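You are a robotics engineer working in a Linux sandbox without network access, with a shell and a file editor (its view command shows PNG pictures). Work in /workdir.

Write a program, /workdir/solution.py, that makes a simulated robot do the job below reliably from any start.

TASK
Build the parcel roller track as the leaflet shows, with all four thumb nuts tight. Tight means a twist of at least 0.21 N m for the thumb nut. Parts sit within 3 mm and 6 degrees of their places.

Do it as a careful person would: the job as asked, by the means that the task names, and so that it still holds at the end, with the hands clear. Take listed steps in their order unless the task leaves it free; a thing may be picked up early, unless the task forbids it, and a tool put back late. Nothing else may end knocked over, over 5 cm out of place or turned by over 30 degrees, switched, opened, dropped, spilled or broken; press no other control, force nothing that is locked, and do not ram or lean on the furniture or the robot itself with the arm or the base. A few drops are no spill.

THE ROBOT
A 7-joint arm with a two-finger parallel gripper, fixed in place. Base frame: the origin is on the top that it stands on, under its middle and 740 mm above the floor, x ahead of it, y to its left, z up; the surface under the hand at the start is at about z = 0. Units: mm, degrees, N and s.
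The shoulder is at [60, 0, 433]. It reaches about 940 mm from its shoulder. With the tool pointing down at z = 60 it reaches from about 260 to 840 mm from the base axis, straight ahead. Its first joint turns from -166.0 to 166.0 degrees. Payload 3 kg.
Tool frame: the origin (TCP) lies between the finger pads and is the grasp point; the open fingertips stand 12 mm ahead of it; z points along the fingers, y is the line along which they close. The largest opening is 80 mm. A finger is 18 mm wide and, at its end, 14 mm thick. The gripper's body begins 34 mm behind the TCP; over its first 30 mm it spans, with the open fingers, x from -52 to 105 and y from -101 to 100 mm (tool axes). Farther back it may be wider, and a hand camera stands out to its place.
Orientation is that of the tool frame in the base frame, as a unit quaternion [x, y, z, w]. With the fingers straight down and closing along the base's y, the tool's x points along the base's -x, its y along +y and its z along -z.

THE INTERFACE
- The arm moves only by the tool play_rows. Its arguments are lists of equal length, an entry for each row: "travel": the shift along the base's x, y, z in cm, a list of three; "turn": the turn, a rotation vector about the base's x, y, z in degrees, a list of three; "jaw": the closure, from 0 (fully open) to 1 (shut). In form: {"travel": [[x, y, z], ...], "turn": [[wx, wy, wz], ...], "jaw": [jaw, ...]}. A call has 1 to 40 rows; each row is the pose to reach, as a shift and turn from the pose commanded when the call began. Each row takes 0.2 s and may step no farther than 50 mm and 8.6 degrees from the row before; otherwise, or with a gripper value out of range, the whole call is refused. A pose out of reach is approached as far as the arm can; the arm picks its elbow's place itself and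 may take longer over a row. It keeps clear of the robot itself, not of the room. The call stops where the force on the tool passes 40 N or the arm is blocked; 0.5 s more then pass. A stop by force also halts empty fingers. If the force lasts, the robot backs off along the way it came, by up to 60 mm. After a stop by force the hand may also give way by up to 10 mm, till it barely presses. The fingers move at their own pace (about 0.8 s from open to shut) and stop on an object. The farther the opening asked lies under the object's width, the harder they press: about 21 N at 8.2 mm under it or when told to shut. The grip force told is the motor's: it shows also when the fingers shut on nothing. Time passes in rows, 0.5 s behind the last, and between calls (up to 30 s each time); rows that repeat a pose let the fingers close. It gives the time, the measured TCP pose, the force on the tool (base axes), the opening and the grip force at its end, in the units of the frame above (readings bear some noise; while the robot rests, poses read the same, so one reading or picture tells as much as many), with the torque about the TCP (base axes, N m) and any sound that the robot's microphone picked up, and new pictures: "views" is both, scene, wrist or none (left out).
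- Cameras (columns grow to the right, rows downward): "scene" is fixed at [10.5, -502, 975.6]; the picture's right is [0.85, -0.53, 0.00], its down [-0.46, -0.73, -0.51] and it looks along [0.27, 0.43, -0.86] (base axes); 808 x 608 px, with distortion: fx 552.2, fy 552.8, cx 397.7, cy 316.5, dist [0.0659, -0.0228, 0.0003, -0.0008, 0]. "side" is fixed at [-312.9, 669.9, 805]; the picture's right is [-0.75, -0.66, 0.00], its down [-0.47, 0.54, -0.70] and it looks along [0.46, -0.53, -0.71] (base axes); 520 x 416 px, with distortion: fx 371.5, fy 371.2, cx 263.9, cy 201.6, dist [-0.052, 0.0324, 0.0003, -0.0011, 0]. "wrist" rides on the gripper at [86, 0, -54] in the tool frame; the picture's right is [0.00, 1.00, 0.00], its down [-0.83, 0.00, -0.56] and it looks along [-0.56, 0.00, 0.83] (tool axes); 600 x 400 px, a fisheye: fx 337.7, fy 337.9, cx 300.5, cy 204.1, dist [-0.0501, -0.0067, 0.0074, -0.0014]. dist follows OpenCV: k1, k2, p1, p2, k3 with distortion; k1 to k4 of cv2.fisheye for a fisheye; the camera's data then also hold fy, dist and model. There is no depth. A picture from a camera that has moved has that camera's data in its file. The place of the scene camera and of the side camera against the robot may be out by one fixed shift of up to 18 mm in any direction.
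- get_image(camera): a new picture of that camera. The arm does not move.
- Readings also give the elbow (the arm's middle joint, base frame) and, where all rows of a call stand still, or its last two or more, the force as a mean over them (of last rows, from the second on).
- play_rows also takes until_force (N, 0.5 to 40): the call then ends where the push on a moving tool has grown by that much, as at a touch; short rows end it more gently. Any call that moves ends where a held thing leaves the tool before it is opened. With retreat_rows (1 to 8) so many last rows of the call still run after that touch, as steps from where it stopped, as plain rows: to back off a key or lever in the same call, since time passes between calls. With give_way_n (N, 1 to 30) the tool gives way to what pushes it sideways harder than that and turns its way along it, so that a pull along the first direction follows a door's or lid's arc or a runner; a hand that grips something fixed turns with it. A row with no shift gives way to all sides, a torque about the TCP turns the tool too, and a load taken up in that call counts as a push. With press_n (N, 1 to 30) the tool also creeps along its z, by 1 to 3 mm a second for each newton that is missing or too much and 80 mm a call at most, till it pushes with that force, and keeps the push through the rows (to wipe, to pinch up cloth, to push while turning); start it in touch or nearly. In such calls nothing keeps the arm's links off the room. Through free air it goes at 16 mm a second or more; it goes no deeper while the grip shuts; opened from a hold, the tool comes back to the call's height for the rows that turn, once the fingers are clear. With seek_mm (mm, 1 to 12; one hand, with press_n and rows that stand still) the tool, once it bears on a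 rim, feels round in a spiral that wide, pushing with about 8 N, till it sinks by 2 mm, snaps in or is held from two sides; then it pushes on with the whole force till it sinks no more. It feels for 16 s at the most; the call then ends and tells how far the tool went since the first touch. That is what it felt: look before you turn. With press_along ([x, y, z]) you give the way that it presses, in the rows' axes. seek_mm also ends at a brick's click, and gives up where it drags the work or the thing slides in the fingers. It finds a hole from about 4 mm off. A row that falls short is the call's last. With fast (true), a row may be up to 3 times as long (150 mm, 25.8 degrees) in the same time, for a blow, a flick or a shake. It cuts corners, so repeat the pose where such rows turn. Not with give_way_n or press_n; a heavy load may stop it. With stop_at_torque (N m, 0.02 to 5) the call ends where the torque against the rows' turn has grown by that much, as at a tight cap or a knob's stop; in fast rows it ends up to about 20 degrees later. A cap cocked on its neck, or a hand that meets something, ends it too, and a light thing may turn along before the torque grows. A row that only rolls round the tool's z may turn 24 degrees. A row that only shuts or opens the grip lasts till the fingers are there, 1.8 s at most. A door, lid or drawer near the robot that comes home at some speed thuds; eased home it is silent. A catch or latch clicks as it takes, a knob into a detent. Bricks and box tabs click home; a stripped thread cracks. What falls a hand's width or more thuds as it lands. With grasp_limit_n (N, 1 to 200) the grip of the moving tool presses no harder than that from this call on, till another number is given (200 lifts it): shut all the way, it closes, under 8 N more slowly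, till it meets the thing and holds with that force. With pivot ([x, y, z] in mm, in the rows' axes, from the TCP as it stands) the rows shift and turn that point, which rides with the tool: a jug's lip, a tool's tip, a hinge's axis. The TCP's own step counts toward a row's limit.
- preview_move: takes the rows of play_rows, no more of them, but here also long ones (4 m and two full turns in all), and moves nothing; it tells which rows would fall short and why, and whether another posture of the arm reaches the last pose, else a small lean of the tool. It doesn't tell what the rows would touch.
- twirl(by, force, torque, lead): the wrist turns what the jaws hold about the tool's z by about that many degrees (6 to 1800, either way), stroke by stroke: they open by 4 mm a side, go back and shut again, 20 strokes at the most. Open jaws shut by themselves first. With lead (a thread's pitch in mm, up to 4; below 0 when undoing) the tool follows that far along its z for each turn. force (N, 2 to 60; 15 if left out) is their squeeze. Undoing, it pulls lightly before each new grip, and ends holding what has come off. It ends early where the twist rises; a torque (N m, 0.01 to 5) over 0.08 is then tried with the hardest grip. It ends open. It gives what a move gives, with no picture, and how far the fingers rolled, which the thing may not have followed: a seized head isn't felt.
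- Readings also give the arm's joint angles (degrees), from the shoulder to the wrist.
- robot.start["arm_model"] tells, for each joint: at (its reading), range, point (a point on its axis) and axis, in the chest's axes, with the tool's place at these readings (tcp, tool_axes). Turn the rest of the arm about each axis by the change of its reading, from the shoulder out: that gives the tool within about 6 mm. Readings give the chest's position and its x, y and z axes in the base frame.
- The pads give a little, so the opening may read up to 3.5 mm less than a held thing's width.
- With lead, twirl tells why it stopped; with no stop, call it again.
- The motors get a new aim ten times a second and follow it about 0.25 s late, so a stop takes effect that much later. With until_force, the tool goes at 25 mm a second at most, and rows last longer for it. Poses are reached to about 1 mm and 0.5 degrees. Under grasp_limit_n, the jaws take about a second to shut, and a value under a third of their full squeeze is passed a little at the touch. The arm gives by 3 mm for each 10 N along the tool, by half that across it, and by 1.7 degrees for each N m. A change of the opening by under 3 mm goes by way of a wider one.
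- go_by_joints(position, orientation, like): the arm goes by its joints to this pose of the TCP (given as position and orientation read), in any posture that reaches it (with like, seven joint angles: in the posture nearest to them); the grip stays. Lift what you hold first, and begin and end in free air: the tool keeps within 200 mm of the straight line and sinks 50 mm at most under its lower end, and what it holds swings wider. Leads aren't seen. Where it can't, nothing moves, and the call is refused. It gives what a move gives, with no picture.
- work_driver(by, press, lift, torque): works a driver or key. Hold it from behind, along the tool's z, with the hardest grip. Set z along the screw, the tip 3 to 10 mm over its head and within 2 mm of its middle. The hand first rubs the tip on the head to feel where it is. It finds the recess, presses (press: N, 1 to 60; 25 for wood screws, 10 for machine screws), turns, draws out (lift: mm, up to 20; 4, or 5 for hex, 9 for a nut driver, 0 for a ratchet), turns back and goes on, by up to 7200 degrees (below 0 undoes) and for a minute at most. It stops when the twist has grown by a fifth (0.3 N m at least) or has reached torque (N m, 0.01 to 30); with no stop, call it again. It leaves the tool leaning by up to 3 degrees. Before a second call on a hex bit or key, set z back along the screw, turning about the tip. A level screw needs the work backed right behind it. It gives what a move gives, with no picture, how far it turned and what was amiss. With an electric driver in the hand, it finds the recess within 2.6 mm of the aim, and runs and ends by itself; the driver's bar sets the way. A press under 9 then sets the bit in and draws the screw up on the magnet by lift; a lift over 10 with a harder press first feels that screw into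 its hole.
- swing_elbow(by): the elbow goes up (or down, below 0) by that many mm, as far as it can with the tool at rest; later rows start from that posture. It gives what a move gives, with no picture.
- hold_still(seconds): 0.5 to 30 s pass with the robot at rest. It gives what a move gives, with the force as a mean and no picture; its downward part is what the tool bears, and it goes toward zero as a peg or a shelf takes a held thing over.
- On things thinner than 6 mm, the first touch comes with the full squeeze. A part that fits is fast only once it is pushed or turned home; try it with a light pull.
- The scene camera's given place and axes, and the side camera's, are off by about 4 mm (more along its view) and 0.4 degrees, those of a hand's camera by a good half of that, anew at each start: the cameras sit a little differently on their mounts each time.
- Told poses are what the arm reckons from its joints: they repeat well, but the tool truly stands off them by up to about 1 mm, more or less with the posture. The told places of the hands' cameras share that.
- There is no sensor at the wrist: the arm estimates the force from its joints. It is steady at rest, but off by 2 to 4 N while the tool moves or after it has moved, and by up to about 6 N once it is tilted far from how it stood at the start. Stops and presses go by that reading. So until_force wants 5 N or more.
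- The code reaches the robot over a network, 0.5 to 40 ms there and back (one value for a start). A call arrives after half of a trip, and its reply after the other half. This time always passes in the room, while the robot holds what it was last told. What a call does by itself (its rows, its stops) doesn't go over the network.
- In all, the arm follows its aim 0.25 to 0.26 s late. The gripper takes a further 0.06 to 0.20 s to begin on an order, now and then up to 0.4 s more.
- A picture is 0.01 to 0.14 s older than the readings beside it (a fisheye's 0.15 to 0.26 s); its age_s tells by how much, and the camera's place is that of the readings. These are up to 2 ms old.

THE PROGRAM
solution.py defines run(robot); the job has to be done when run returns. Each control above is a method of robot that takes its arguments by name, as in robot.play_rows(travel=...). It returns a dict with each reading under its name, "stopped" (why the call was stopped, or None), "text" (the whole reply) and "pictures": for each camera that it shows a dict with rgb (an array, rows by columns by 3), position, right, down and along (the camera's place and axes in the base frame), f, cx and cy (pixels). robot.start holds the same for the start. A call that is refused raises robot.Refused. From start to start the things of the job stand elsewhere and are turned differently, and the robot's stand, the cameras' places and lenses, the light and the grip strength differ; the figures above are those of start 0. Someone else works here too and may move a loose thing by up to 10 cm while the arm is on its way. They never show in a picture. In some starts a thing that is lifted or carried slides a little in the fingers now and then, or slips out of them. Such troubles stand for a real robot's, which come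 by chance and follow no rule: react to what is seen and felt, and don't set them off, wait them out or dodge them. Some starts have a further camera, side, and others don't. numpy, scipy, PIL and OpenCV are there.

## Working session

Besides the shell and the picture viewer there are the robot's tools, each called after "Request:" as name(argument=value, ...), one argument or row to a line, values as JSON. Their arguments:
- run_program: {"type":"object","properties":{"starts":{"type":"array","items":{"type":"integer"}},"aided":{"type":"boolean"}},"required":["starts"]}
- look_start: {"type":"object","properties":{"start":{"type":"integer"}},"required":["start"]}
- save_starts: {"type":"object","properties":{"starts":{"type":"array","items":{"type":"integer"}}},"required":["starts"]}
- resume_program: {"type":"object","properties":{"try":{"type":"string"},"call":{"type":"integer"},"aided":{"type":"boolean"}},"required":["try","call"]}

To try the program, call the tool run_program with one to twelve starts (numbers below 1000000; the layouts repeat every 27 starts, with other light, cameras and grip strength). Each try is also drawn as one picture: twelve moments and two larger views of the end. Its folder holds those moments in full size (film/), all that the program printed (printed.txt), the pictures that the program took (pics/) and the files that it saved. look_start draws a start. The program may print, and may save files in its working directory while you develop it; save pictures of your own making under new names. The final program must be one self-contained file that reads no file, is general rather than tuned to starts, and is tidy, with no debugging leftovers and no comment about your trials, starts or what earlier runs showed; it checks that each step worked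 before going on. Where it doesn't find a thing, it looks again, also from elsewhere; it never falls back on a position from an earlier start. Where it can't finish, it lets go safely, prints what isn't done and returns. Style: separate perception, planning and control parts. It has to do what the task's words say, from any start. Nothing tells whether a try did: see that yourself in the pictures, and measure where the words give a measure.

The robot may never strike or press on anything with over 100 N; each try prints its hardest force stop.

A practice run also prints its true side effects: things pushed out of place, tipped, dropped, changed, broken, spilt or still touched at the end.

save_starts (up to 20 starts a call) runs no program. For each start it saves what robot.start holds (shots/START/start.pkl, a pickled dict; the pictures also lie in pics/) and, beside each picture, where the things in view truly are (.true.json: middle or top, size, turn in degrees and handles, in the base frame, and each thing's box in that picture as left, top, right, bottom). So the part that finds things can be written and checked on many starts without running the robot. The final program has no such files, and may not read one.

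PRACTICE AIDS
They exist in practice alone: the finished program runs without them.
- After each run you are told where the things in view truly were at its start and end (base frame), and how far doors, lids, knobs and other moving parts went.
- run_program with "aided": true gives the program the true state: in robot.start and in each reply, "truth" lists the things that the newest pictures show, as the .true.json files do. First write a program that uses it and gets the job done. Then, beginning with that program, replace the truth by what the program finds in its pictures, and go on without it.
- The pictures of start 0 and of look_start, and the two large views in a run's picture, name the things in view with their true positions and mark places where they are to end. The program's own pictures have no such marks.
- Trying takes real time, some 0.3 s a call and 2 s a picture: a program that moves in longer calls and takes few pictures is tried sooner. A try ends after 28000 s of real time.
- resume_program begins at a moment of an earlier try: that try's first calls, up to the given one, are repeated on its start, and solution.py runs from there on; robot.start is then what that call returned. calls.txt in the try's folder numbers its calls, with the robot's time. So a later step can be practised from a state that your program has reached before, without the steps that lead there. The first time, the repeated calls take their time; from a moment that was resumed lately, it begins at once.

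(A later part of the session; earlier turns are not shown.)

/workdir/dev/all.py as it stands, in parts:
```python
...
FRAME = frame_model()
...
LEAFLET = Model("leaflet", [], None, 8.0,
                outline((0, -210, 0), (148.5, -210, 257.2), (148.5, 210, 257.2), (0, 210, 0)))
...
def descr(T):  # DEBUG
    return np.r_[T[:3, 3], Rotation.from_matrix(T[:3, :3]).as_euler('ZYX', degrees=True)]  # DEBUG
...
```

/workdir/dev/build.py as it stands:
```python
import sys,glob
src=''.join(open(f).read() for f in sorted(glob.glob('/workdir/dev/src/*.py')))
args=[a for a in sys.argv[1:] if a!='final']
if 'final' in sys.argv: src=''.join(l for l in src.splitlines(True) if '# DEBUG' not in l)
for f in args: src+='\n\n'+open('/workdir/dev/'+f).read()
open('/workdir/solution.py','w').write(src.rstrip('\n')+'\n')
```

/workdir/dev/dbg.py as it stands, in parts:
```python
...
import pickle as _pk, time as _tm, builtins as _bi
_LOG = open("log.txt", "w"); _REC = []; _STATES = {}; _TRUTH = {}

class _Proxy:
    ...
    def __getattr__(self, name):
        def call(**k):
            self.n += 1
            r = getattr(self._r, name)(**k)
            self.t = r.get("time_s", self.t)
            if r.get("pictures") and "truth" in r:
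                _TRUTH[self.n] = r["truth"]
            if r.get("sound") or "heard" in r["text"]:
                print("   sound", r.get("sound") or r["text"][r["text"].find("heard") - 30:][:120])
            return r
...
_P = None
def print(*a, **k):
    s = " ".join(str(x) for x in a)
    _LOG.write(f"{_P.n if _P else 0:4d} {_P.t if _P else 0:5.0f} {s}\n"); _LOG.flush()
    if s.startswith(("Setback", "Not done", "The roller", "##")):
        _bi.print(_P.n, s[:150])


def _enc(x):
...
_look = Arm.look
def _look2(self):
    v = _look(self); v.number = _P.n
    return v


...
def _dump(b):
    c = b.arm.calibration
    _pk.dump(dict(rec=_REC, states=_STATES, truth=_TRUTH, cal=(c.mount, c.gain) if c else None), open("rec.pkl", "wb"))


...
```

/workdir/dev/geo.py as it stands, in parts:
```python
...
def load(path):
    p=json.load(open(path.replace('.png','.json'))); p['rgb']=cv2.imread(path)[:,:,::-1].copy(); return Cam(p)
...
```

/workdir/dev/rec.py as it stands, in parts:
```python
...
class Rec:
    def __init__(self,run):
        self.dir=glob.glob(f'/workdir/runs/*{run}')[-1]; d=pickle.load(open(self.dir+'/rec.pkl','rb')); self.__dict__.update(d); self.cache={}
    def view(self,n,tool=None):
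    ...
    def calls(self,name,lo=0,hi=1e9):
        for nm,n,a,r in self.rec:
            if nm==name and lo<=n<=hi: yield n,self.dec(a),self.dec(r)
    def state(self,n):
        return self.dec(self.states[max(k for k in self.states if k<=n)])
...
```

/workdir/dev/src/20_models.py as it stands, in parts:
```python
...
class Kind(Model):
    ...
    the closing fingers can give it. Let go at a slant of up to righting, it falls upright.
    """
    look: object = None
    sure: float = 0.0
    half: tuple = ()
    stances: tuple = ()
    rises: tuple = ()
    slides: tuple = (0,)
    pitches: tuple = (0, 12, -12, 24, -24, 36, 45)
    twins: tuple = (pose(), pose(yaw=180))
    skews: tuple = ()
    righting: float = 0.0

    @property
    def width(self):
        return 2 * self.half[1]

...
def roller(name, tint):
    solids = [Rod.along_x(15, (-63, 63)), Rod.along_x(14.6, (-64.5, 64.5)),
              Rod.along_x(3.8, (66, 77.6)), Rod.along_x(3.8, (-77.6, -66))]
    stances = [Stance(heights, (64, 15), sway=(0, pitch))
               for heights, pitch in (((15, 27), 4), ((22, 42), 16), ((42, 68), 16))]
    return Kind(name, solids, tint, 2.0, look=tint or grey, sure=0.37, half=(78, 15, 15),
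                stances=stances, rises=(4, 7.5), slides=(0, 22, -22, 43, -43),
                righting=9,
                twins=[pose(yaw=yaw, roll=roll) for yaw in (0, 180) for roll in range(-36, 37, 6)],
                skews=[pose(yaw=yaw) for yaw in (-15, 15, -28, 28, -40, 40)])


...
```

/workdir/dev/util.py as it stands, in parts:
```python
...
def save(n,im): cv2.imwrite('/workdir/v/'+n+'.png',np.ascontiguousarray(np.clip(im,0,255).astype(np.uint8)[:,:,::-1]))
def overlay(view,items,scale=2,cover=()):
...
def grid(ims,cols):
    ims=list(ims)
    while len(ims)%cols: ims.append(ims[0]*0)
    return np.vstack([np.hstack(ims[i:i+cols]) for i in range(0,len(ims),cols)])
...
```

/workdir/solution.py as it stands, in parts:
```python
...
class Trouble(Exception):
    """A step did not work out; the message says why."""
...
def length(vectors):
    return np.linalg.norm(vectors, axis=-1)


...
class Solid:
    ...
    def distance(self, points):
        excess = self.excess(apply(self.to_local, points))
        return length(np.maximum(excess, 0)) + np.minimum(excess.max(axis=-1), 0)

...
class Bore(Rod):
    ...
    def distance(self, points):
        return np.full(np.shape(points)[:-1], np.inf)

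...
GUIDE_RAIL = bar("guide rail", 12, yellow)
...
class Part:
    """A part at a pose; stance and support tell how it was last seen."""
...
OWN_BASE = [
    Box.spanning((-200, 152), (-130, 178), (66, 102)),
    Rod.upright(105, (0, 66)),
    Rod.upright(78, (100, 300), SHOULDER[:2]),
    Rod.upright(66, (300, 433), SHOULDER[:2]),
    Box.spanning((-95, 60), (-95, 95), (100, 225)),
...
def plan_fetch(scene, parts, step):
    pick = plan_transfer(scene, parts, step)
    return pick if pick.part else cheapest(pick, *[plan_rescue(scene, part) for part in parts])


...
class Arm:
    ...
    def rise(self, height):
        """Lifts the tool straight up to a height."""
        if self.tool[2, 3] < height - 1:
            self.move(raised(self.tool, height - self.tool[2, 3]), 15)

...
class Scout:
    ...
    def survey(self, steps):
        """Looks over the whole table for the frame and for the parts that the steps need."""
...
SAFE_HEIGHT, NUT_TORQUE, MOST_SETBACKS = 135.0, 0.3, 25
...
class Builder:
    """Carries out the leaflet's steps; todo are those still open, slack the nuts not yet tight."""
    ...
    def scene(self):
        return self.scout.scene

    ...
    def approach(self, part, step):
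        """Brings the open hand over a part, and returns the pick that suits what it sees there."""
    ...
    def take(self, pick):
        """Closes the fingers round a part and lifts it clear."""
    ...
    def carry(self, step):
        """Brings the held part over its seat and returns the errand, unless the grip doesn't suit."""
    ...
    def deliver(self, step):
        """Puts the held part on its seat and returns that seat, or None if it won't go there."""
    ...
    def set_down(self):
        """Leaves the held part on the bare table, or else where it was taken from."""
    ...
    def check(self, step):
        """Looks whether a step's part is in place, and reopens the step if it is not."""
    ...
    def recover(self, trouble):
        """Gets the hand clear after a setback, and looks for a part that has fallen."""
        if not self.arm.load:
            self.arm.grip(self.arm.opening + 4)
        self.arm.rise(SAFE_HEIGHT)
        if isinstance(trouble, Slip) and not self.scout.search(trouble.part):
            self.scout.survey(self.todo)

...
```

View /workdir/v/a.png

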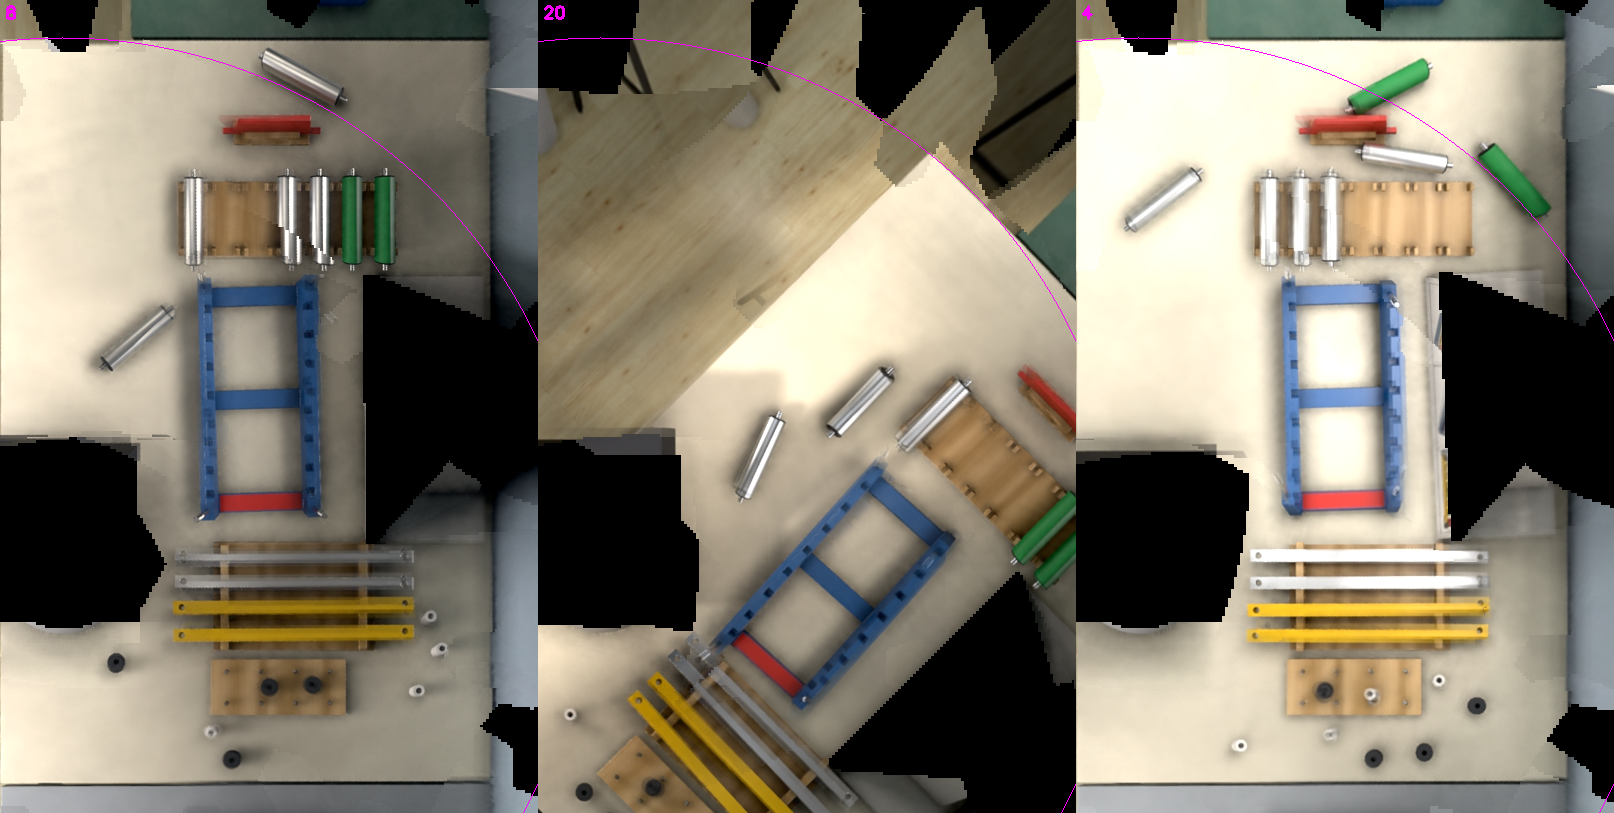

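```bash
cd /workdir/dev; python3 - <<'E'
def sub(f,a,b):
    s=open('src/'+f).read(); assert s.count(a)==1,(f,a); open('src/'+f,'w').write(s.replace(a,b))
sub('20_models.py','(-15, 15, -28, 28, -40, 40)','(-15, 15, -28, 28, -40, 40, -49, 49)')
sub('20_models.py','pitches: tuple = (0, 12, -12, 24, -24, 36, 45)','pitches: tuple = (0, 12, -12, 24, -24, 31, 38, 45)')
E
cat t34.py; OMP_NUM_THREADS=1 python3 t31.py 8 4 > o1 & OMP_NUM_THREADS=1 python3 t31.py 11 20 > o2; wait; cat o1 o2
```

```text
from t32 import *
from scipy.optimize import differential_evolution as de
n=int(sys.argv[1]); sc=scene_of(54+n); p=near(sc,np.array(list(map(float,sys.argv[2:4])))); k=p.model
sc.loose=[q for q in sc.loose if q is p or (q.model is not k and not (q.model.is_roller))]
NS=[(nm,s) for nm,s in names(sc,p) if s.distance(p.where[:3,3])<200]
SK=float(sys.argv[4])
def ev(x,show=False):
    sl,pi,ro,sk,rise,off=x; skew=pose(yaw=sk); op=approach_opening(k,skew)+2*abs(off)
    best=-99
    for tw in (0,180):
        T=p.where@pose((sl,0,0))@skew@pose(roll=ro)@pose((0,off,rise),pitch=pi)@pose(yaw=tw)@DOWN
        hand=hand_spheres(op); C=carried(np.array(reaching_way(T)),hand)
        g=sorted([((s.distance(C)-hand[:,3]).min(),nm) for nm,s in NS])
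        xx,y,z=apply(inverse(T@inverse(WRIST_TO_TOOL)),SHOULDER); r=712-np.hypot(np.hypot(xx,y)-88,z)
        best=max(best,min(g[0][0],r/2))
        if show: print(np.round(x,0),[(round(a,1),b) for a,b in g[:3]],round(r),why(sc,p,T,reaching_way(T)[0],reaching_way(T),op).split('|')[1])
    return -best+0.002*np.abs(x).sum()
r=de(ev,[(-45,45),(-50,50),(-40,40),(-SK,SK),(2,8),(-8,8)],maxiter=80,popsize=8,seed=1,polish=False); print(n,descr(p.where)); ev(r.x,True)
8 1 1 5 5 9 7 41s-43r8p24t26k49 4 7 10 2 3 7 4 4 2 1/120(2) 1/120(2) 5/120(6) 12/120(3) 18s
4 1 1 8 17s-0r4p24t24k15 9 9 8 4 6 5 1 1 5 3 6 2 1/120(2) 1/120(2) 4/120(6) 3/120(3) 13s
11 1 1 4 9 9 8 20s-43r7p12t13k0 5 9 8 1 1 7 7 5 2 1/120(2) 1/120(2) 7/90(7) 5/120(4) 16s
20 1 2 5 6 11 12 18s0r8p0t24k0 4 7 9 1 1 9 4 4 1 1/120(2) 1/120(2) 5/120(7) 4/120(3) 13s
```

```bash
cd /workdir/dev; cat > tgt.py <<'E'
def _build(self):
    self.scout.survey(self.todo)
    hard = []
    for part in self.scene.loose:
        step = next(s for s in self.todo if s.kind is part.model)
        pick = plan_fetch(self.scene, [part], step)
        near_base = min(s.distance(part.where[:3, 3] * (1, 1, 0) + (0, 0, 80)) for s in OWN_BASE) < 60
        if pick.cost > 13.5 or part.stance is not part.model.stances[0] or near_base:
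            hard.append((self.todo.index(step), -min(pick.cost, 99), part))
    hard = [h for h in sorted(hard, key=lambda h: h[1])[:3]]
    for _, cost, part in sorted(hard, key=lambda h: h[0]):
        kind = part.model
        print("## case", kind.name, part.where[:3, 3].round(), round(-cost))
        where, trouble = part.where[:3, 3], None
        for attempt in range(4):
            try:
                if trouble:
                    self.recover(trouble)
                trouble = None
                if self.arm.load:
                    self.set_down(); where = self.scene.loose[-1].where[:3, 3]
                _STATES[_P.n] = _enc([self.scene, self.todo, self.slack, self.arm.load, self.arm.joints]); _dump(self)
                part = min((p for p in self.scene.loose if p.model is kind), key=lambda p: length(p.where[:3, 3] - where))
                step = next(s for s in self.todo if s.kind is kind)
                self.take(self.approach(part, step))
                if kind.is_ring or kind is GUIDE_RAIL:
                    if self.carry(step) is None:
                        raise Trouble("regrip")
                    self.set_down()
                else:
                    if self.deliver(step) is None:
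                        raise Trouble("regrip")
                    self.todo.remove(step); self.scene.built.append(Part(step.kind, step.seat)); self.check(step)
                print("## ok"); break
            except (Trouble, self.arm.robot.Refused) as error:
                print(f"Setback: {error}."); trouble = error
        if self.arm.load:
            self.set_down()
        self.arm.rise(SAFE_HEIGHT)
    self.todo = []


Builder.build = _build
E
python3 build.py dbg.py tgt.py; python3 -c "
import ast;ast.parse(open('/workdir/solution.py').read())"
```

```text
(no output)
```

Request:
run_program(
  starts=[2,8,23,24],
  aided=true,
)

```text
start 2: the program ran to its end; ended at 271 s after 117 calls; force stops 0; side effects: none; picture: runs/036_start2/film.png
truly, at the start (base frame, mm): track frame middle [304.0, 156.0, 45.0], turned -91.0 degrees; steel roller middle [97.0, 322.0, 15.0], turned 7.0 degrees; steel roller middle [260.0, 450.0, 23.0], turned 0.0 degrees; steel roller middle [355.0, 693.0, 15.0], turned 78.0 degrees; steel roller middle [438.0, 267.0, 15.0], turned 177.0 degrees; brake roller middle [630.0, 504.0, 15.0], turned -7.0 degrees; steel roller middle [155.0, 331.0, 15.0], turned 0.0 degrees; brake roller middle [551.0, 451.0, 15.0], turned 0.0 degrees; end stop middle [335.0, 590.0, 33.0], turned -90.0 degrees; keeper bar middle [370.0, -92.0, 20.0], turned 0.0 degrees; guide rail middle [370.0, -176.0, 24.0], turned 0.0 degrees; keeper bar middle [370.0, -134.0, 20.0], turned 0.0 degrees; guide rail middle [370.0, -218.0, 24.0], turned 0.0 degrees; spacer middle [426.0, -3.0, 10.0], turned 100.0 degrees; spacer middle [595.0, -216.0, 10.0], turned 106.0 degrees; spacer middle [568.0, -269.0, 10.0], turned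 56.0 degrees
truly, at the end (base frame, mm): track frame middle [303.0, 156.0, 45.0], turned -91.0 degrees; steel roller middle [97.0, 322.0, 15.0], turned 7.0 degrees; steel roller middle [260.0, 450.0, 23.0], turned 0.0 degrees; steel roller middle [355.0, 693.0, 15.0], turned 78.0 degrees; steel roller middle [305.0, 296.0, 34.0], turned 89.0 degrees; brake roller middle [630.0, 504.0, 15.0], turned -7.0 degrees; steel roller middle [155.0, 331.0, 15.0], turned 0.0 degrees; brake roller middle [551.0, 451.0, 15.0], turned 0.0 degrees; end stop middle [335.0, 590.0, 33.0], turned -90.0 degrees; keeper bar middle [370.0, -92.0, 20.0], turned 0.0 degrees; guide rail middle [370.0, -176.0, 24.0], turned 0.0 degrees; keeper bar middle [370.0, -134.0, 20.0], turned 0.0 degrees; guide rail middle [370.0, -218.0, 24.0], turned 0.0 degrees; spacer middle [426.0, -3.0, 10.0], turned 100.0 degrees; spacer middle [595.0, -216.0, 10.0], turned 106.0 degrees; spacer middle [568.0, -269.0, 10.0], turned 56.0 degrees
37 ## case steel roller [436. 266.  16.] 30
48 Setback: something was in the way of the fingers at the steel roller.
62 Setback: something was in the way of the fingers at the steel roller.
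76 Setback: something was in the way of the fingers at the steel roller.
108 ## ok
108 ## case brake roller [625. 505.  19.] 17
112 Setback: there is no free way for the arm.
114 Setback: there is no free way for the arm.
115 Setback: there is no free way for the arm.
116 Setback: there is no free way for the arm.
117 The roller track is built and its four nuts are tight.
117 ## robot 271 s, real 416 s, cpu 106 s

start 8: the program ran to its end; ended at 443 s after 238 calls; force stops 0; side effects: none; picture: runs/036_start8/film.png
truly, at the start (base frame, mm): track frame middle [312.0, 261.0, 45.0], turned -88.0 degrees; steel roller middle [210.0, 550.0, 23.0], turned 0.0 degrees; steel roller middle [385.0, 772.0, 15.0], turned -118.0 degrees; steel roller middle [119.0, 358.0, 15.0], turned -50.0 degrees; steel roller middle [360.0, 550.0, 23.0], turned 0.0 degrees; brake roller middle [460.0, 550.0, 23.0], turned 0.0 degrees; steel roller middle [410.0, 550.0, 23.0], turned 0.0 degrees; brake roller middle [510.0, 550.0, 23.0], turned 0.0 degrees; end stop middle [335.0, 690.0, 33.0], turned -90.0 degrees; keeper bar middle [370.0, 8.0, 20.0], turned 0.0 degrees; guide rail middle [370.0, -76.0, 24.0], turned 0.0 degrees; keeper bar middle [370.0, -34.0, 20.0], turned 0.0 degrees; guide rail middle [370.0, -118.0, 24.0], turned 0.0 degrees; spacer middle [239.0, -270.0, 10.0], turned -134.0 degrees; spacer middle [585.0, -91.0, 10.0], turned -173.0 degrees; spacer middle [566.0, -206.0, 10.0], turned 49.0 degrees
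truly, at the end (base frame, mm): track frame middle [312.0, 261.0, 45.0], turned -88.0 degrees; steel roller middle [210.0, 550.0, 23.0], turned 0.0 degrees; steel roller middle [308.0, 401.0, 34.0], turned -88.0 degrees; steel roller middle [119.0, 358.0, 15.0], turned -50.0 degrees; steel roller middle [360.0, 550.0, 23.0], turned 0.0 degrees; brake roller middle [460.0, 550.0, 23.0], turned 0.0 degrees; steel roller middle [56.0, 470.0, 15.0], turned 90.0 degrees; brake roller middle [510.0, 550.0, 23.0], turned 0.0 degrees; end stop middle [335.0, 691.0, 33.0], turned -90.0 degrees; keeper bar middle [370.0, 8.0, 20.0], turned 0.0 degrees; guide rail middle [370.0, -76.0, 24.0], turned 0.0 degrees; keeper bar middle [370.0, -34.0, 20.0], turned 0.0 degrees; guide rail middle [370.0, -118.0, 24.0], turned 0.0 degrees; spacer middle [239.0, -270.0, 10.0], turned -134.0 degrees; spacer middle [585.0, -91.0, 10.0], turned -173.0 degrees; spacer middle [566.0, -206.0, 10.0], turned 49.0 degrees
41 ## case steel roller [386. 770.  15.] 27
53 Setback: something was in the way of the fingers at the steel roller.
83 Setback: the steel roller did not settle in its place.
133 Setback: regrip.
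195 Setback: regrip.
208 ## case thumb nut [  84. -159.    4.] 14
238 ## ok
238 The roller track is built and its four nuts are tight.
238 ## robot 443 s, real 673 s, cpu 72 s

start 23: the program ran to its end; ended at 239 s after 121 calls; force stops 0; side effects: none; picture: runs/036_start23/film.png
truly, at the start (base frame, mm): track frame middle [302.0, 268.0, 45.0], turned -88.0 degrees; steel roller middle [-11.0, 644.0, 15.0], turned -33.0 degrees; steel roller middle [110.0, 540.0, 15.0], turned 18.0 degrees; steel roller middle [260.0, 600.0, 23.0], turned 0.0 degrees; steel roller middle [310.0, 600.0, 23.0], turned 0.0 degrees; brake roller middle [410.0, 600.0, 23.0], turned 0.0 degrees; steel roller middle [360.0, 600.0, 23.0], turned 0.0 degrees; brake roller middle [547.0, 594.0, 19.0], turned -86.0 degrees; end stop middle [285.0, 740.0, 33.0], turned -90.0 degrees; keeper bar middle [320.0, 58.0, 20.0], turned 0.0 degrees; guide rail middle [319.0, -27.0, 24.0], turned 0.0 degrees; keeper bar middle [320.0, 16.0, 20.0], turned 0.0 degrees; guide rail middle [362.0, -140.0, 14.0], turned -178.0 degrees; spacer middle [216.0, -221.0, 8.0], turned -7.0 degrees; spacer middle [273.0, -248.0, 10.0], turned 166.0 degrees; spacer middle [339.0, -270.0, 10.0], turned -61.0 degrees
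truly, at the end (base frame, mm): track frame middle [302.0, 268.0, 45.0], turned -88.0 degrees; steel roller middle [-11.0, 644.0, 15.0], turned -33.0 degrees; steel roller middle [110.0, 540.0, 15.0], turned 18.0 degrees; steel roller middle [260.0, 600.0, 23.0], turned 0.0 degrees; steel roller middle [310.0, 600.0, 23.0], turned 0.0 degrees; brake roller middle [410.0, 600.0, 23.0], turned 0.0 degrees; steel roller middle [360.0, 600.0, 23.0], turned 0.0 degrees; brake roller middle [547.0, 594.0, 19.0], turned -86.0 degrees; end stop middle [285.0, 740.0, 33.0], turned -90.0 degrees; keeper bar middle [320.0, 58.0, 20.0], turned 0.0 degrees; guide rail middle [319.0, -27.0, 24.0], turned 0.0 degrees; keeper bar middle [320.0, 16.0, 20.0], turned 0.0 degrees; guide rail middle [362.0, -140.0, 14.0], turned -178.0 degrees; spacer middle [216.0, -221.0, 8.0], turned -7.0 degrees; spacer middle [-56.0, 456.0, 10.0], turned 46.0 degrees; spacer middle [339.0, -270.0, 10.0], turned -61.0 degrees
38 ## case spacer [433. -54.  17.] 99
47 Setback: the spacer was not where it had been seen.
59 Setback: the spacer was not where it had been seen.
60 Setback: there is no free way for the arm.
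61 Setback: there is no free way for the arm.
61 ## case spacer [ 273. -248.    9.] 2
92 ## ok
92 ## case spacer [ 337. -222.   10.] 1
121 ## ok
121 The roller track is built and its four nuts are tight.
121 ## robot 239 s, real 361 s, cpu 64 s

start 24: the program ran to its end; ended at 269 s after 126 calls; force stops 0; side effects: none; picture: runs/036_start24/film.png
truly, at the start (base frame, mm): track frame middle [339.0, 345.0, 45.0], turned -86.0 degrees; steel roller middle [90.0, 594.0, 15.0], turned 109.0 degrees; steel roller middle [122.0, 404.0, 15.0], turned 172.0 degrees; steel roller middle [310.0, 650.0, 23.0], turned 0.0 degrees; steel roller middle [360.0, 650.0, 23.0], turned 0.0 degrees; brake roller middle [460.0, 650.0, 23.0], turned 0.0 degrees; steel roller middle [410.0, 650.0, 23.0], turned 0.0 degrees; brake roller middle [550.0, 655.0, 15.0], turned -1.0 degrees; end stop middle [335.0, 790.0, 33.0], turned -90.0 degrees; keeper bar middle [370.0, 108.0, 20.0], turned 0.0 degrees; guide rail middle [374.0, 15.0, 24.0], turned 0.0 degrees; keeper bar middle [366.0, 57.0, 20.0], turned -2.0 degrees; guide rail middle [432.0, -29.0, 24.0], turned 3.0 degrees; spacer middle [241.0, -225.0, 10.0], turned -54.0 degrees; spacer middle [299.0, -190.0, 10.0], turned -96.0 degrees; spacer middle [258.0, -144.0, 18.0], turned 42.0 degrees
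truly, at the end (base frame, mm): track frame middle [339.0, 345.0, 45.0], turned -86.0 degrees; steel roller middle [90.0, 594.0, 15.0], turned 109.0 degrees; steel roller middle [122.0, 404.0, 15.0], turned 172.0 degrees; steel roller middle [310.0, 650.0, 23.0], turned 0.0 degrees; steel roller middle [360.0, 650.0, 23.0], turned 0.0 degrees; brake roller middle [460.0, 650.0, 23.0], turned 0.0 degrees; steel roller middle [410.0, 650.0, 23.0], turned 0.0 degrees; brake roller middle [550.0, 655.0, 15.0], turned -1.0 degrees; end stop middle [349.0, 198.0, 55.0], turned 94.0 degrees; keeper bar middle [370.0, 108.0, 20.0], turned 0.0 degrees; guide rail middle [374.0, 15.0, 24.0], turned 0.0 degrees; keeper bar middle [366.0, 57.0, 20.0], turned -2.0 degrees; guide rail middle [432.0, -29.0, 24.0], turned 3.0 degrees; spacer middle [241.0, -225.0, 10.0], turned -54.0 degrees; spacer middle [299.0, -190.0, 10.0], turned -96.0 degrees; spacer middle [258.0, -144.0, 18.0], turned 42.0 degrees
36 ## case brake roller [548. 655.  17.] 18
41 Setback: there is no free way for the arm.
43 Setback: there is no free way for the arm.
44 Setback: there is no free way for the arm.
45 Setback: there is no free way for the arm.
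45 ## case end stop [336. 790.  31.] 15
75 ## ok
75 ## case thumb nut [ 423. -152.    8.] 2
90 Setback: something was in the way of the fingers at the thumb nut.
126 ## ok
126 The roller track is built and its four nuts are tight.
126 ## robot 269 s, real 398 s, cpu 70 s
```

```bash
cd /workdir; for s in 2 8; do echo == $s; sed 's/; the commanded pose[^[]*/ /; s/stopped in row//' runs/036_start$s/log.txt | cut -c1-130; done
```

```text
== 2
  31    45 survey [302.4 156.    0.  -90.6   0.   -0. ] ['gu58', 'gu48', 'ke59', 'ke57', 'br51', 'br47', 'st51', 'st50', 'st49', '
  37    80    gauge [-0.6  0.4 -0.1] 0.45
  37    80 ## case steel roller [436. 266.  16.] 30
  39   101    see [438.1 266.7  15.4  87.1  -0.1   0.1] [ 2.   1.1 -0.2] 0.53 0.53
  39   101    pick 23 [0.  7.5 0. ] 12 36 [ 57.  30. -17. 147.   2.  -5. -46.]
  42   110    see [437.6 266.7  14.5  87.1  -0.4   0.1] [-0.5  0.  -0.8] 0.48 0.46
  45   115    stop:  12: the force on the tool changed by as much as was asked [436.3 267.1  30. ]
  45   115    miss [0.4 1.9 7.9]
  48   118 Setback: something was in the way of the fingers at the steel roller.
  53   130    see [439.  266.9  15.8  86.5  -1.3   0.1] [1.4 0.2 1.3] 0.54 0.54
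  53   130    pick 24 [0.  7.5 0. ] 12 36 [ 55.  30. -15. 147.   2.  -6. -46.]
  56   139    see [438.4 267.2  14.2  86.9  -1.1   0.1] [-0.6  0.4 -1.6] 0.48 0.48
  59   144    stop:  11: the force on the tool changed by as much as was asked [435.8 266.8  31.5]
  59   144    miss [-0.2  1.  10. ]
  62   147 Setback: something was in the way of the fingers at the steel roller.
  67   158    see [438.6 266.7  14.9  86.4  -1.5   0.1] [ 0.2 -0.5  0.7] 0.54 0.54
  67   158    pick 29 [0.  7.5 0. ] 12 36 [ 54.  30. -15. 148.  -0.  -6. -44.]
  70   167    see [438.5 267.   14.9  86.8  -0.7   0.1] [-0.2  0.2 -0. ] 0.5 0.49
  73   172    stop:  12: the force on the tool changed by as much as was asked [436.7 267.2  29.8]
  73   172    miss [0.3 1.3 7.5]
  76   176 Setback: something was in the way of the fingers at the steel roller.
  80   186    see [438.8 266.1  13.3  85.6  -5.5   0.2] [ 0.3 -0.9 -1.6] 0.5 0.5
  80   186    pick 31 [22.   7.5  0. ] 13 36 [ 49.  31.  -9. 147.   2.  -9. -46.]
  83   195    see [438.7 266.7  14.6  87.2  -0.1   0. ] [-0.1  0.6  1.3] 0.5 0.51
  88   202    miss [0.3 1.  0.6]
  89   203    gap 29.3
  91   206    place 1 4 [ 48.  17.   0. 154.  -0.   8.  49.]
  95   212    held [ 0.7 -0.   1.1  0.1  0.5 -0. ] 0.47
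  95   212    frame 1.5 0.54
  99   222    wiggled to -5.3
 100   223    held [-0.   0.   0.3 -0.1 -0.2 -0. ] 0.48
 100   223    ends [0.8 1.3]
 105   229    frame 1.8 0.5
 108   236    gauge [ 0.1 -0.6  0.3] 0.44
 108   236    seat [ 1.   0.1 -0.4 -0.2 -0.3  0. ] 0.51
 108   236 ## ok
 108   236 ## case brake roller [625. 505.  19.] 17
 111   244    see [629.3 504.7  15.3  83.3  -0.3   0. ] [ 4.6 -0.6 -3.2] 0.47 0.47
 111   244    pick 21 [ -0.   4. -24.] 25 62 [  56.   58.  -13.   92.   21.    7. -194.]
 112   250 Setback: there is no free way for the arm.
 114   253 Setback: there is no free way for the arm.
 115   258 Setback: there is no free way for the arm.
 116   264 Setback: there is no free way for the arm.
 117   271 The roller track is built and its four nuts are tight.
 117   271 ## robot 271 s, real 416 s, cpu 106 s
== 8
  35    53 survey [312.2 260.   -0.  -88.4   0.   -0. ] ['gu65', 'gu54', 'ke63', 'ke59', 'br52', 'br48', 'st53', 'st49', 'st49', '
  41    87    gauge [-0.5 -0.2  0. ] 0.51
  41    87 ## case steel roller [386. 770.  15.] 27
  44   107    see [384.4 772.   15.2 152.5   0.4   0. ] [-1.2  1.8  0.7] 0.56 0.56
  44   107    pick 34 [-43.    7.5 -24. ] 27 75 [  66.   68.   -2.   69.  -22.   19. -114.]
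  47   116    see [384.7 771.8  15.  152.4  -0.8   0. ] [ 0.3 -0.2 -0.2] 0.47 0.38
  50   121    stop:  13: the force on the tool changed by as much as was asked [422.5 749.3  25. ]
  50   121    miss [-0.2  0.1  3.6]
  53   125 Setback: something was in the way of the fingers at the steel roller.
  57   134    see [384.6 772.1  15.3 152.5   0.3   0. ] [-0.1  0.2  0.3] 0.57 0.57
  57   134    pick 36 [ 0.   7.5 24. ] 27 75 [ 67.  68.   0.  69.  16.  17. -53.]
  62   146    see [384.8 771.6  14.3 152.5  -0.1   0. ] [ 0.3 -0.5 -0.9] 0.5 0.52
  65   151    stop:  13: the force on the tool changed by as much as was asked [383.  769.7  24.4]
  65   151    miss [-0.1 -0.1  3.2]
  66   152    gap 29.7
  68   155    place 1 4 [  50.   27.    4.  130.   26.   42. -150.]
  72   161    held [ 4.1 -0.4 -0.6 -0.1  1.  -0. ] 0.44
  72   161    frame 0.6 0.56
  77   172    wiggled to -5.8
  78   173    held [-0.2  0.3 -0.6  0.   0.4 -0. ] 0.49
  78   173    ends [ 0.5 -0.2]
  83   179    frame 0.7 0.53
  83   179    seat [ 1.2  0.4  2.1 -0.3 -1.8  0. ] 0.46
  83   179 Setback: the steel roller did not settle in its place.
  87   185    see [410.4 549.2  23.1  89.7  -0.6   0. ] [ 0.5 -0.3  0.5] 0.61 0.61
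  87   185    pick 7 [-0.  4.  0.] 1 36 [ 58.  46.  -1. 101.   2.  32. -34.]
  90   190    see [410.3 549.2  23.   90.   -0.2   0. ] [-0.1  0.1 -0.1] 0.56 0.53
  93   195    miss [ 0.2 -0.5  0.2]
  94   197    gap 29.4
  96   200    place 3 4 [ 57.  24.   1. 141.  -2.  15.  58.]
 100   205    held [ 0.2  0.1  0.  -0.1  0.5 -0. ] 0.47
 100   205    frame 0.5 0.58
 102   210    stop:  13: the force on the tool changed by as much as was asked [307.9 400.2  68.1]
 109   221    gauge [ 0.1  0.  -0.1] 0.53
 109   221    place 3 4 [  58.   24.   -0.  141.    2.   15. -125.]
 111   223    held [ 0.  -0.  -0.1 -0.1  0.3 -0. ] 0.48
 111   223    frame 0.8 0.56
 113   228    stop:  13: the force on the tool changed by as much as was asked [308.  401.1  68.3]
 120   239    gauge [ 0.1 -0.1  0. ] 0.5
 120   239    place 4 4 [  59.   24.   -1.  141.    3.   16. -126.]
 124   246    held [ 0.1 -0.  -0.  -0.   0.1 -0. ] 0.48
 124   246    frame 0.4 0.56
 126   251    stop:  13: the force on the tool changed by as much as was asked [307.9 401.5  68.3]
 133   262    gauge [-0.2 -0.   0. ] 0.52
 133   262 Setback: regrip.
 133   262    set down [ 56.  469.8  19.3] 1
 145   280    search [(array([ 56. , 469.4,  14.5, 179.9,   0.4,  -0. ]), 0.5)]
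 148   287    see [  55.7  470.    15.3 -179.6    0.4    0.1] [-0.3  0.6  0.8] 0.61 0.61
 148   287    pick 4 [-0.  4.  0.] 0 36 [ 90.  30.   0. 139.  -3.  11. -88.]
 151   292    see [  56.   469.9   15.  -180.    -0.4    0.1] [ 0.3 -0.2 -0.3] 0.51 0.43
 154   297    miss [ 0.  -0.2  0.2]
 155   298    gap 29.4
 157   301    place 3 4 [ 57.  24.   1. 141.  -2.  15.  58.]
 162   309    held [ 0.2  0.1 -0.  -0.1  0.3 -0. ] 0.48
 162   309    frame 0.3 0.59
 164   313    stop:  13: the force on the tool changed by as much as was asked [307.6 401.   67.9]
 171   324    gauge [ 0.1 -0.  -0. ] 0.5
 171   324    place 3 4 [  59.   24.   -1.  141.    2.   15. -125.]
 173   327    held [-0.   0.  -0.  -0.   0.1 -0. ] 0.47
 173   327    frame 0.8 0.57
 175   332    stop:  13: the force on the tool changed by as much as was asked [308.5 402.1  67.9]
 182   343    gauge [-0.2  0.   0. ] 0.51
 182   343    place 3 4 [  59.   24.   -0.  141.    2.   15. -125.]
 186   350    held [ 0.1 -0.  -0.  -0.   0.4 -0. ] 0.47
 186   350    frame 0.4 0.57
 188   355    stop:  14: the force on the tool changed by as much as was asked [308.4 401.4  68. ]
 195   366    gauge [ 0.  -0.2  0. ] 0.52
 195   366 Setback: regrip.
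 195   366    set down [ 55.9 469.7  19.2] 1
 208   386    search [(array([ 56. , 469. ,  14.5,  -0.6,  -0.5,   0. ]), 0.49)]
 208   386 ## case thumb nut [  84. -159.    4.] 14
 212   396    see [  85.1 -160.2    5.6   -0.1   -0.     0. ] [ 1.  -1.3  1.9] 0.7 0.7
 212   396    pick 13 [  0.   10.5 -47. ] 47 37 [-80.  29.  -1. 153.   0.  45.  -0.]
 215   401    see [  84.4 -161.1    7.2   -0.1   -0.     0. ] [-0.7 -0.9  1.6] 0.7 0.72
 218   406    miss [-0.1 -0.2  0.1]
 219   407    gap 25.4
 221   410    place 0 8 [ 65.  42.  -0. 106.  10.  79.   7.]
 227   420    held [ 0.5  0.  -0.2  0.  -0.6 -0. ] 0.56
 227   420    frame 2.1 0.52
 227   420    set down [-47.6 532.   19.3] 39
 238   443    search [(array([-48. , 534.5,   5.4,   0. ,  -0. ,  -0. ]), 0.68)]
 238   443 ## ok
 238   443 The roller track is built and its four nuts are tight.
 238   443 ## robot 443 s, real 673 s, cpu 72 s
```

```bash
cd /workdir/dev; cat t32.py | head -40; cat > t43.py <<'E'
from rec import *
r=Rec('036_start2')
print(r.truth[42] if not isinstance(r.truth[42],list) else r.truth[42][:2])
sc=r.state(37)[0]
print(descr(sc.room.leaflet),descr(sc.room.table))
ims=[]
for n,a,res in r.calls('examine',0,45):
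    if a[3]==5: ims.append(overlay(a[1][-1],[(res.model,res.where),(LEAFLET,sc.room.leaflet),(FRAME,sc.frame)],1.5))
save('a',grid(ims,2))
E
OMP_NUM_THREADS=1 python3 t43.py
```

```text
from t31 import *
def names(sc,part):
    out=[('ground',GROUND)]+[(f'furn{i}',s) for i,s in enumerate(sc.room.furniture)]+[('work',s) for s in sc.work()]
    for p in sc.loose:
        if p is not part: out+=[(p.model.name+str(p.where[:3,3].round()),s) for s in p.solids]
    return out
def why(sc,part,tool,hover,way,opening):
    hand=hand_spheres(opening); C=carried(np.array(way),hand)
    g=sorted([((s.distance(C)-hand[:,3]).min(),n) for n,s in names(sc,part)],key=lambda x:x[0])[:2]
    r=[]
    for T in (hover,tool):
        J=postures(T)
        if not len(J): r.append('reach'); continue
        F=link_frames(J); o=own_gap(F,hand); a=arm_gap(F,sc.airspace()); k=np.minimum(o,a).argmax(); r.append(f'own{o[k]:.0f} arm{a[k]:.0f}')
    return ' '.join(f'{n}:{x:.1f}' for x,n in g)+' | '+' / '.join(r)
def near(sc,at): return min(sc.loose,key=lambda p:length(p.where[:2,3]-at))
if __name__=='__main__':
    n=int(sys.argv[1]); sc=scene_of(54+n); p=near(sc,np.array(list(map(float,sys.argv[2:4])))); k=p.model
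    print(k.name,descr(p.where),'table',descr(sc.room.table),'frame',descr(sc.frame))
    for sl in k.slides[:1]+k.slides[-2:]:
      for pi in (0,24,-24,45,-45):
        for tw in (pose(),pose(yaw=180)):
            T=p.where@tw@pose((sl,0,k.rise),pitch=pi)@DOWN; e=Errand(0,raised(backed_off(T,BACK_OFF),LIFT_OFF),T,held=1)
            print(sl,pi,int(tw[0,0]),why(sc,p,T,e.hover,e.way,approach_opening(k)))
[{'name': 'track frame', 'centre': [304.0, 156.0, 45.0], 'size': [370.0, 176.0, 90.0], 'yaw': -91.0, 'tilt': 0, 'foot_top_z': [0.0, 90.0]}, {'name': 'steel roller', 'centre': [97.0, 322.0, 15.0], 'size': [30.0, 156.0, 30.0], 'yaw': 7.0, 'tilt': 0, 'foot_top_z': [0.0, 30.0]}]
[485.25 146.47   7.07   0.13   0.17  -0.  ] [293.37 146.25  -0.     0.11   0.     0.  ]Traceback (most recent call last):
  File "/workdir/dev/t43.py", line 7, in <module>
    for n,a,res in r.calls('examine',0,45):
                   ~~~~~~~^^^^^^^^^^^^^^^^
  File "/workdir/dev/rec.py", line 24, in calls
    if nm==name and lo<=n<=hi: yield n,self.dec(a),self.dec(r)
                                       ~~~~~~~~^^^
  File "/workdir/dev/rec.py", line 20, in dec
    if t=='list': return [self.dec(v) for v in x[1]]
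                          ~~~~~~~~^^^
  File "/workdir/dev/rec.py", line 20, in dec
    if t=='list': return [self.dec(v) for v in x[1]]
                          ~~~~~~~~^^^
  File "/workdir/dev/rec.py", line 14, in dec
    if t=='view': v=self.view(x[1],x[2]); v.tool=x[2]; v.cover=self.dec(x[3]); return v
                    ~~~~~~~~~^^^^^^^^^^^
  File "/workdir/dev/rec.py", line 8, in view
    v=View(pic(f'{self.dir}/pics/{n:03d}_wrist.png'),np.eye(4) if tool is None else tool,80); v.mount=self.cal[0]; v.image=v.image*self.cal[1]; v.number=n
           ~~~^^^^^^^^^^^^^^^^^^^^^^^^^^^^^^^^^^^^^^
  File "/workdir/dev/util.py", line 4, in pic
    p=json.load(open(path.replace('.png','.json'))); p['rgb']=cv2.imread(path)[:,:,::-1].copy(); return p
                ~~~~^^^^^^^^^^^^^^^^^^^^^^^^^^^^^^
FileNotFoundError: [Errno 2] No such file or directory: '/workdir/runs/036_start2/pics/039_wrist.json'
```

View /workdir/v/a.png

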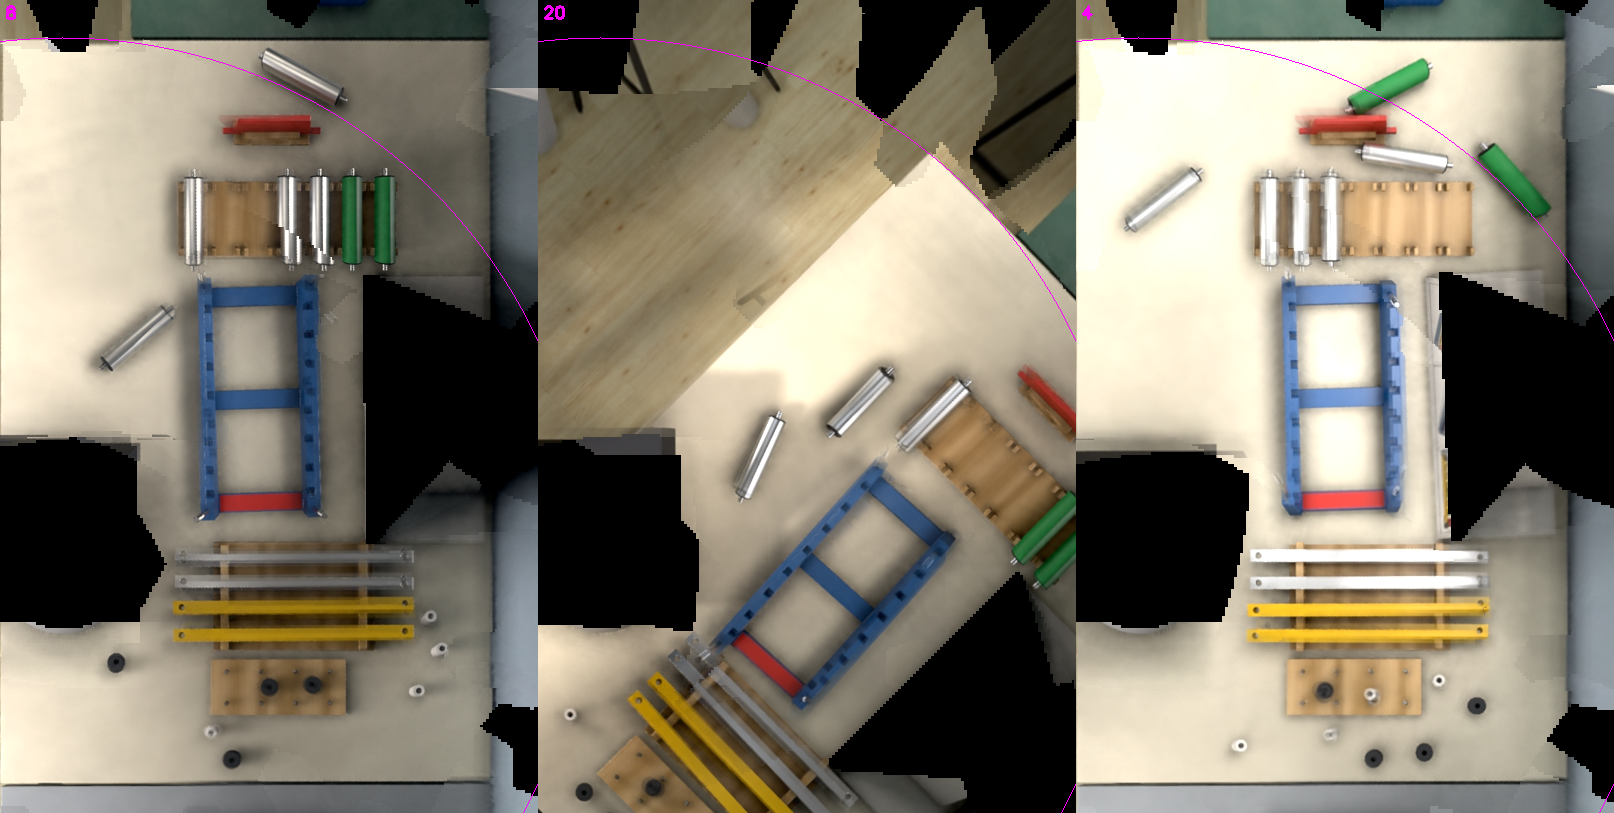

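```bash
cd /workdir/dev; ls ../runs/036_start2/pics | grep 'wrist.png' | tr '\n' ' '; python3 - <<'E'
import pickle
d=pickle.load(open('/workdir/runs/036_start2/rec.pkl','rb')); print(sorted(d['truth']))
E
```

```text
000_wrist.png 003_wrist.png 006_wrist.png 008_wrist.png 011_wrist.png 013_wrist.png 016_wrist.png 018_wrist.png 020_wrist.png 023_wrist.png 025_wrist.png 029_wrist.png 032_wrist.png 034_wrist.png 038_wrist.png 042_wrist.png 046_wrist.png 049_wrist.png 053_wrist.png 066_wrist.png 070_wrist.png 083_wrist.png 087_wrist.png 099_wrist.png 102_wrist.png 116_wrist.png 122_wrist.png 125_wrist.png 127_wrist.png 131_wrist.png 134_wrist.png [3, 5, 7, 9, 11, 13, 15, 17, 19, 21, 24, 26, 28, 31, 34, 37, 39, 42, 53, 56, 67, 70, 80, 83, 95, 100, 103, 105, 108, 111]
```

```bash
cd /workdir/dev; python3 - <<'E'
s=open('dbg.py').read()
s=s.replace('''            if r.get("pictures") and "truth" in r:
                _TRUTH[self.n] = r["truth"]''','''            if k.get("views"):
                _TRUTH[self.n] = r.get("truth")''')
s=s.replace("v = _look(self); v.number = _P.n","v = _look(self); v.number = _P.n; _TOOLS[_P.n] = (self.tool, self.opening)").replace("_TRUTH = {}","_TRUTH = {}; _TOOLS = {}").replace("truth=_TRUTH,","truth=_TRUTH, tools=_TOOLS,")
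open('dbg.py','w').write(s)
s=open('rec.py').read()
s=s.replace("self.cache={}","self.cache={}; self.files=dict(zip(sorted(self.truth),sorted(glob.glob(self.dir+'/pics/*_wrist.png'),key=lambda f:int(f.split('/')[-1].split('_')[0]))[1:]))",1).replace("pic(f'{self.dir}/pics/{n:03d}_wrist.png')","pic(self.files[n])")
open('rec.py','w').write(s)
E
sed -i '/r.truth\[42\]/d' t43.py; OMP_NUM_THREADS=1 python3 t43.py
```

```text
[485.25 146.47   7.07   0.13   0.17  -0.  ] [293.37 146.25  -0.     0.11   0.     0.  ]
```

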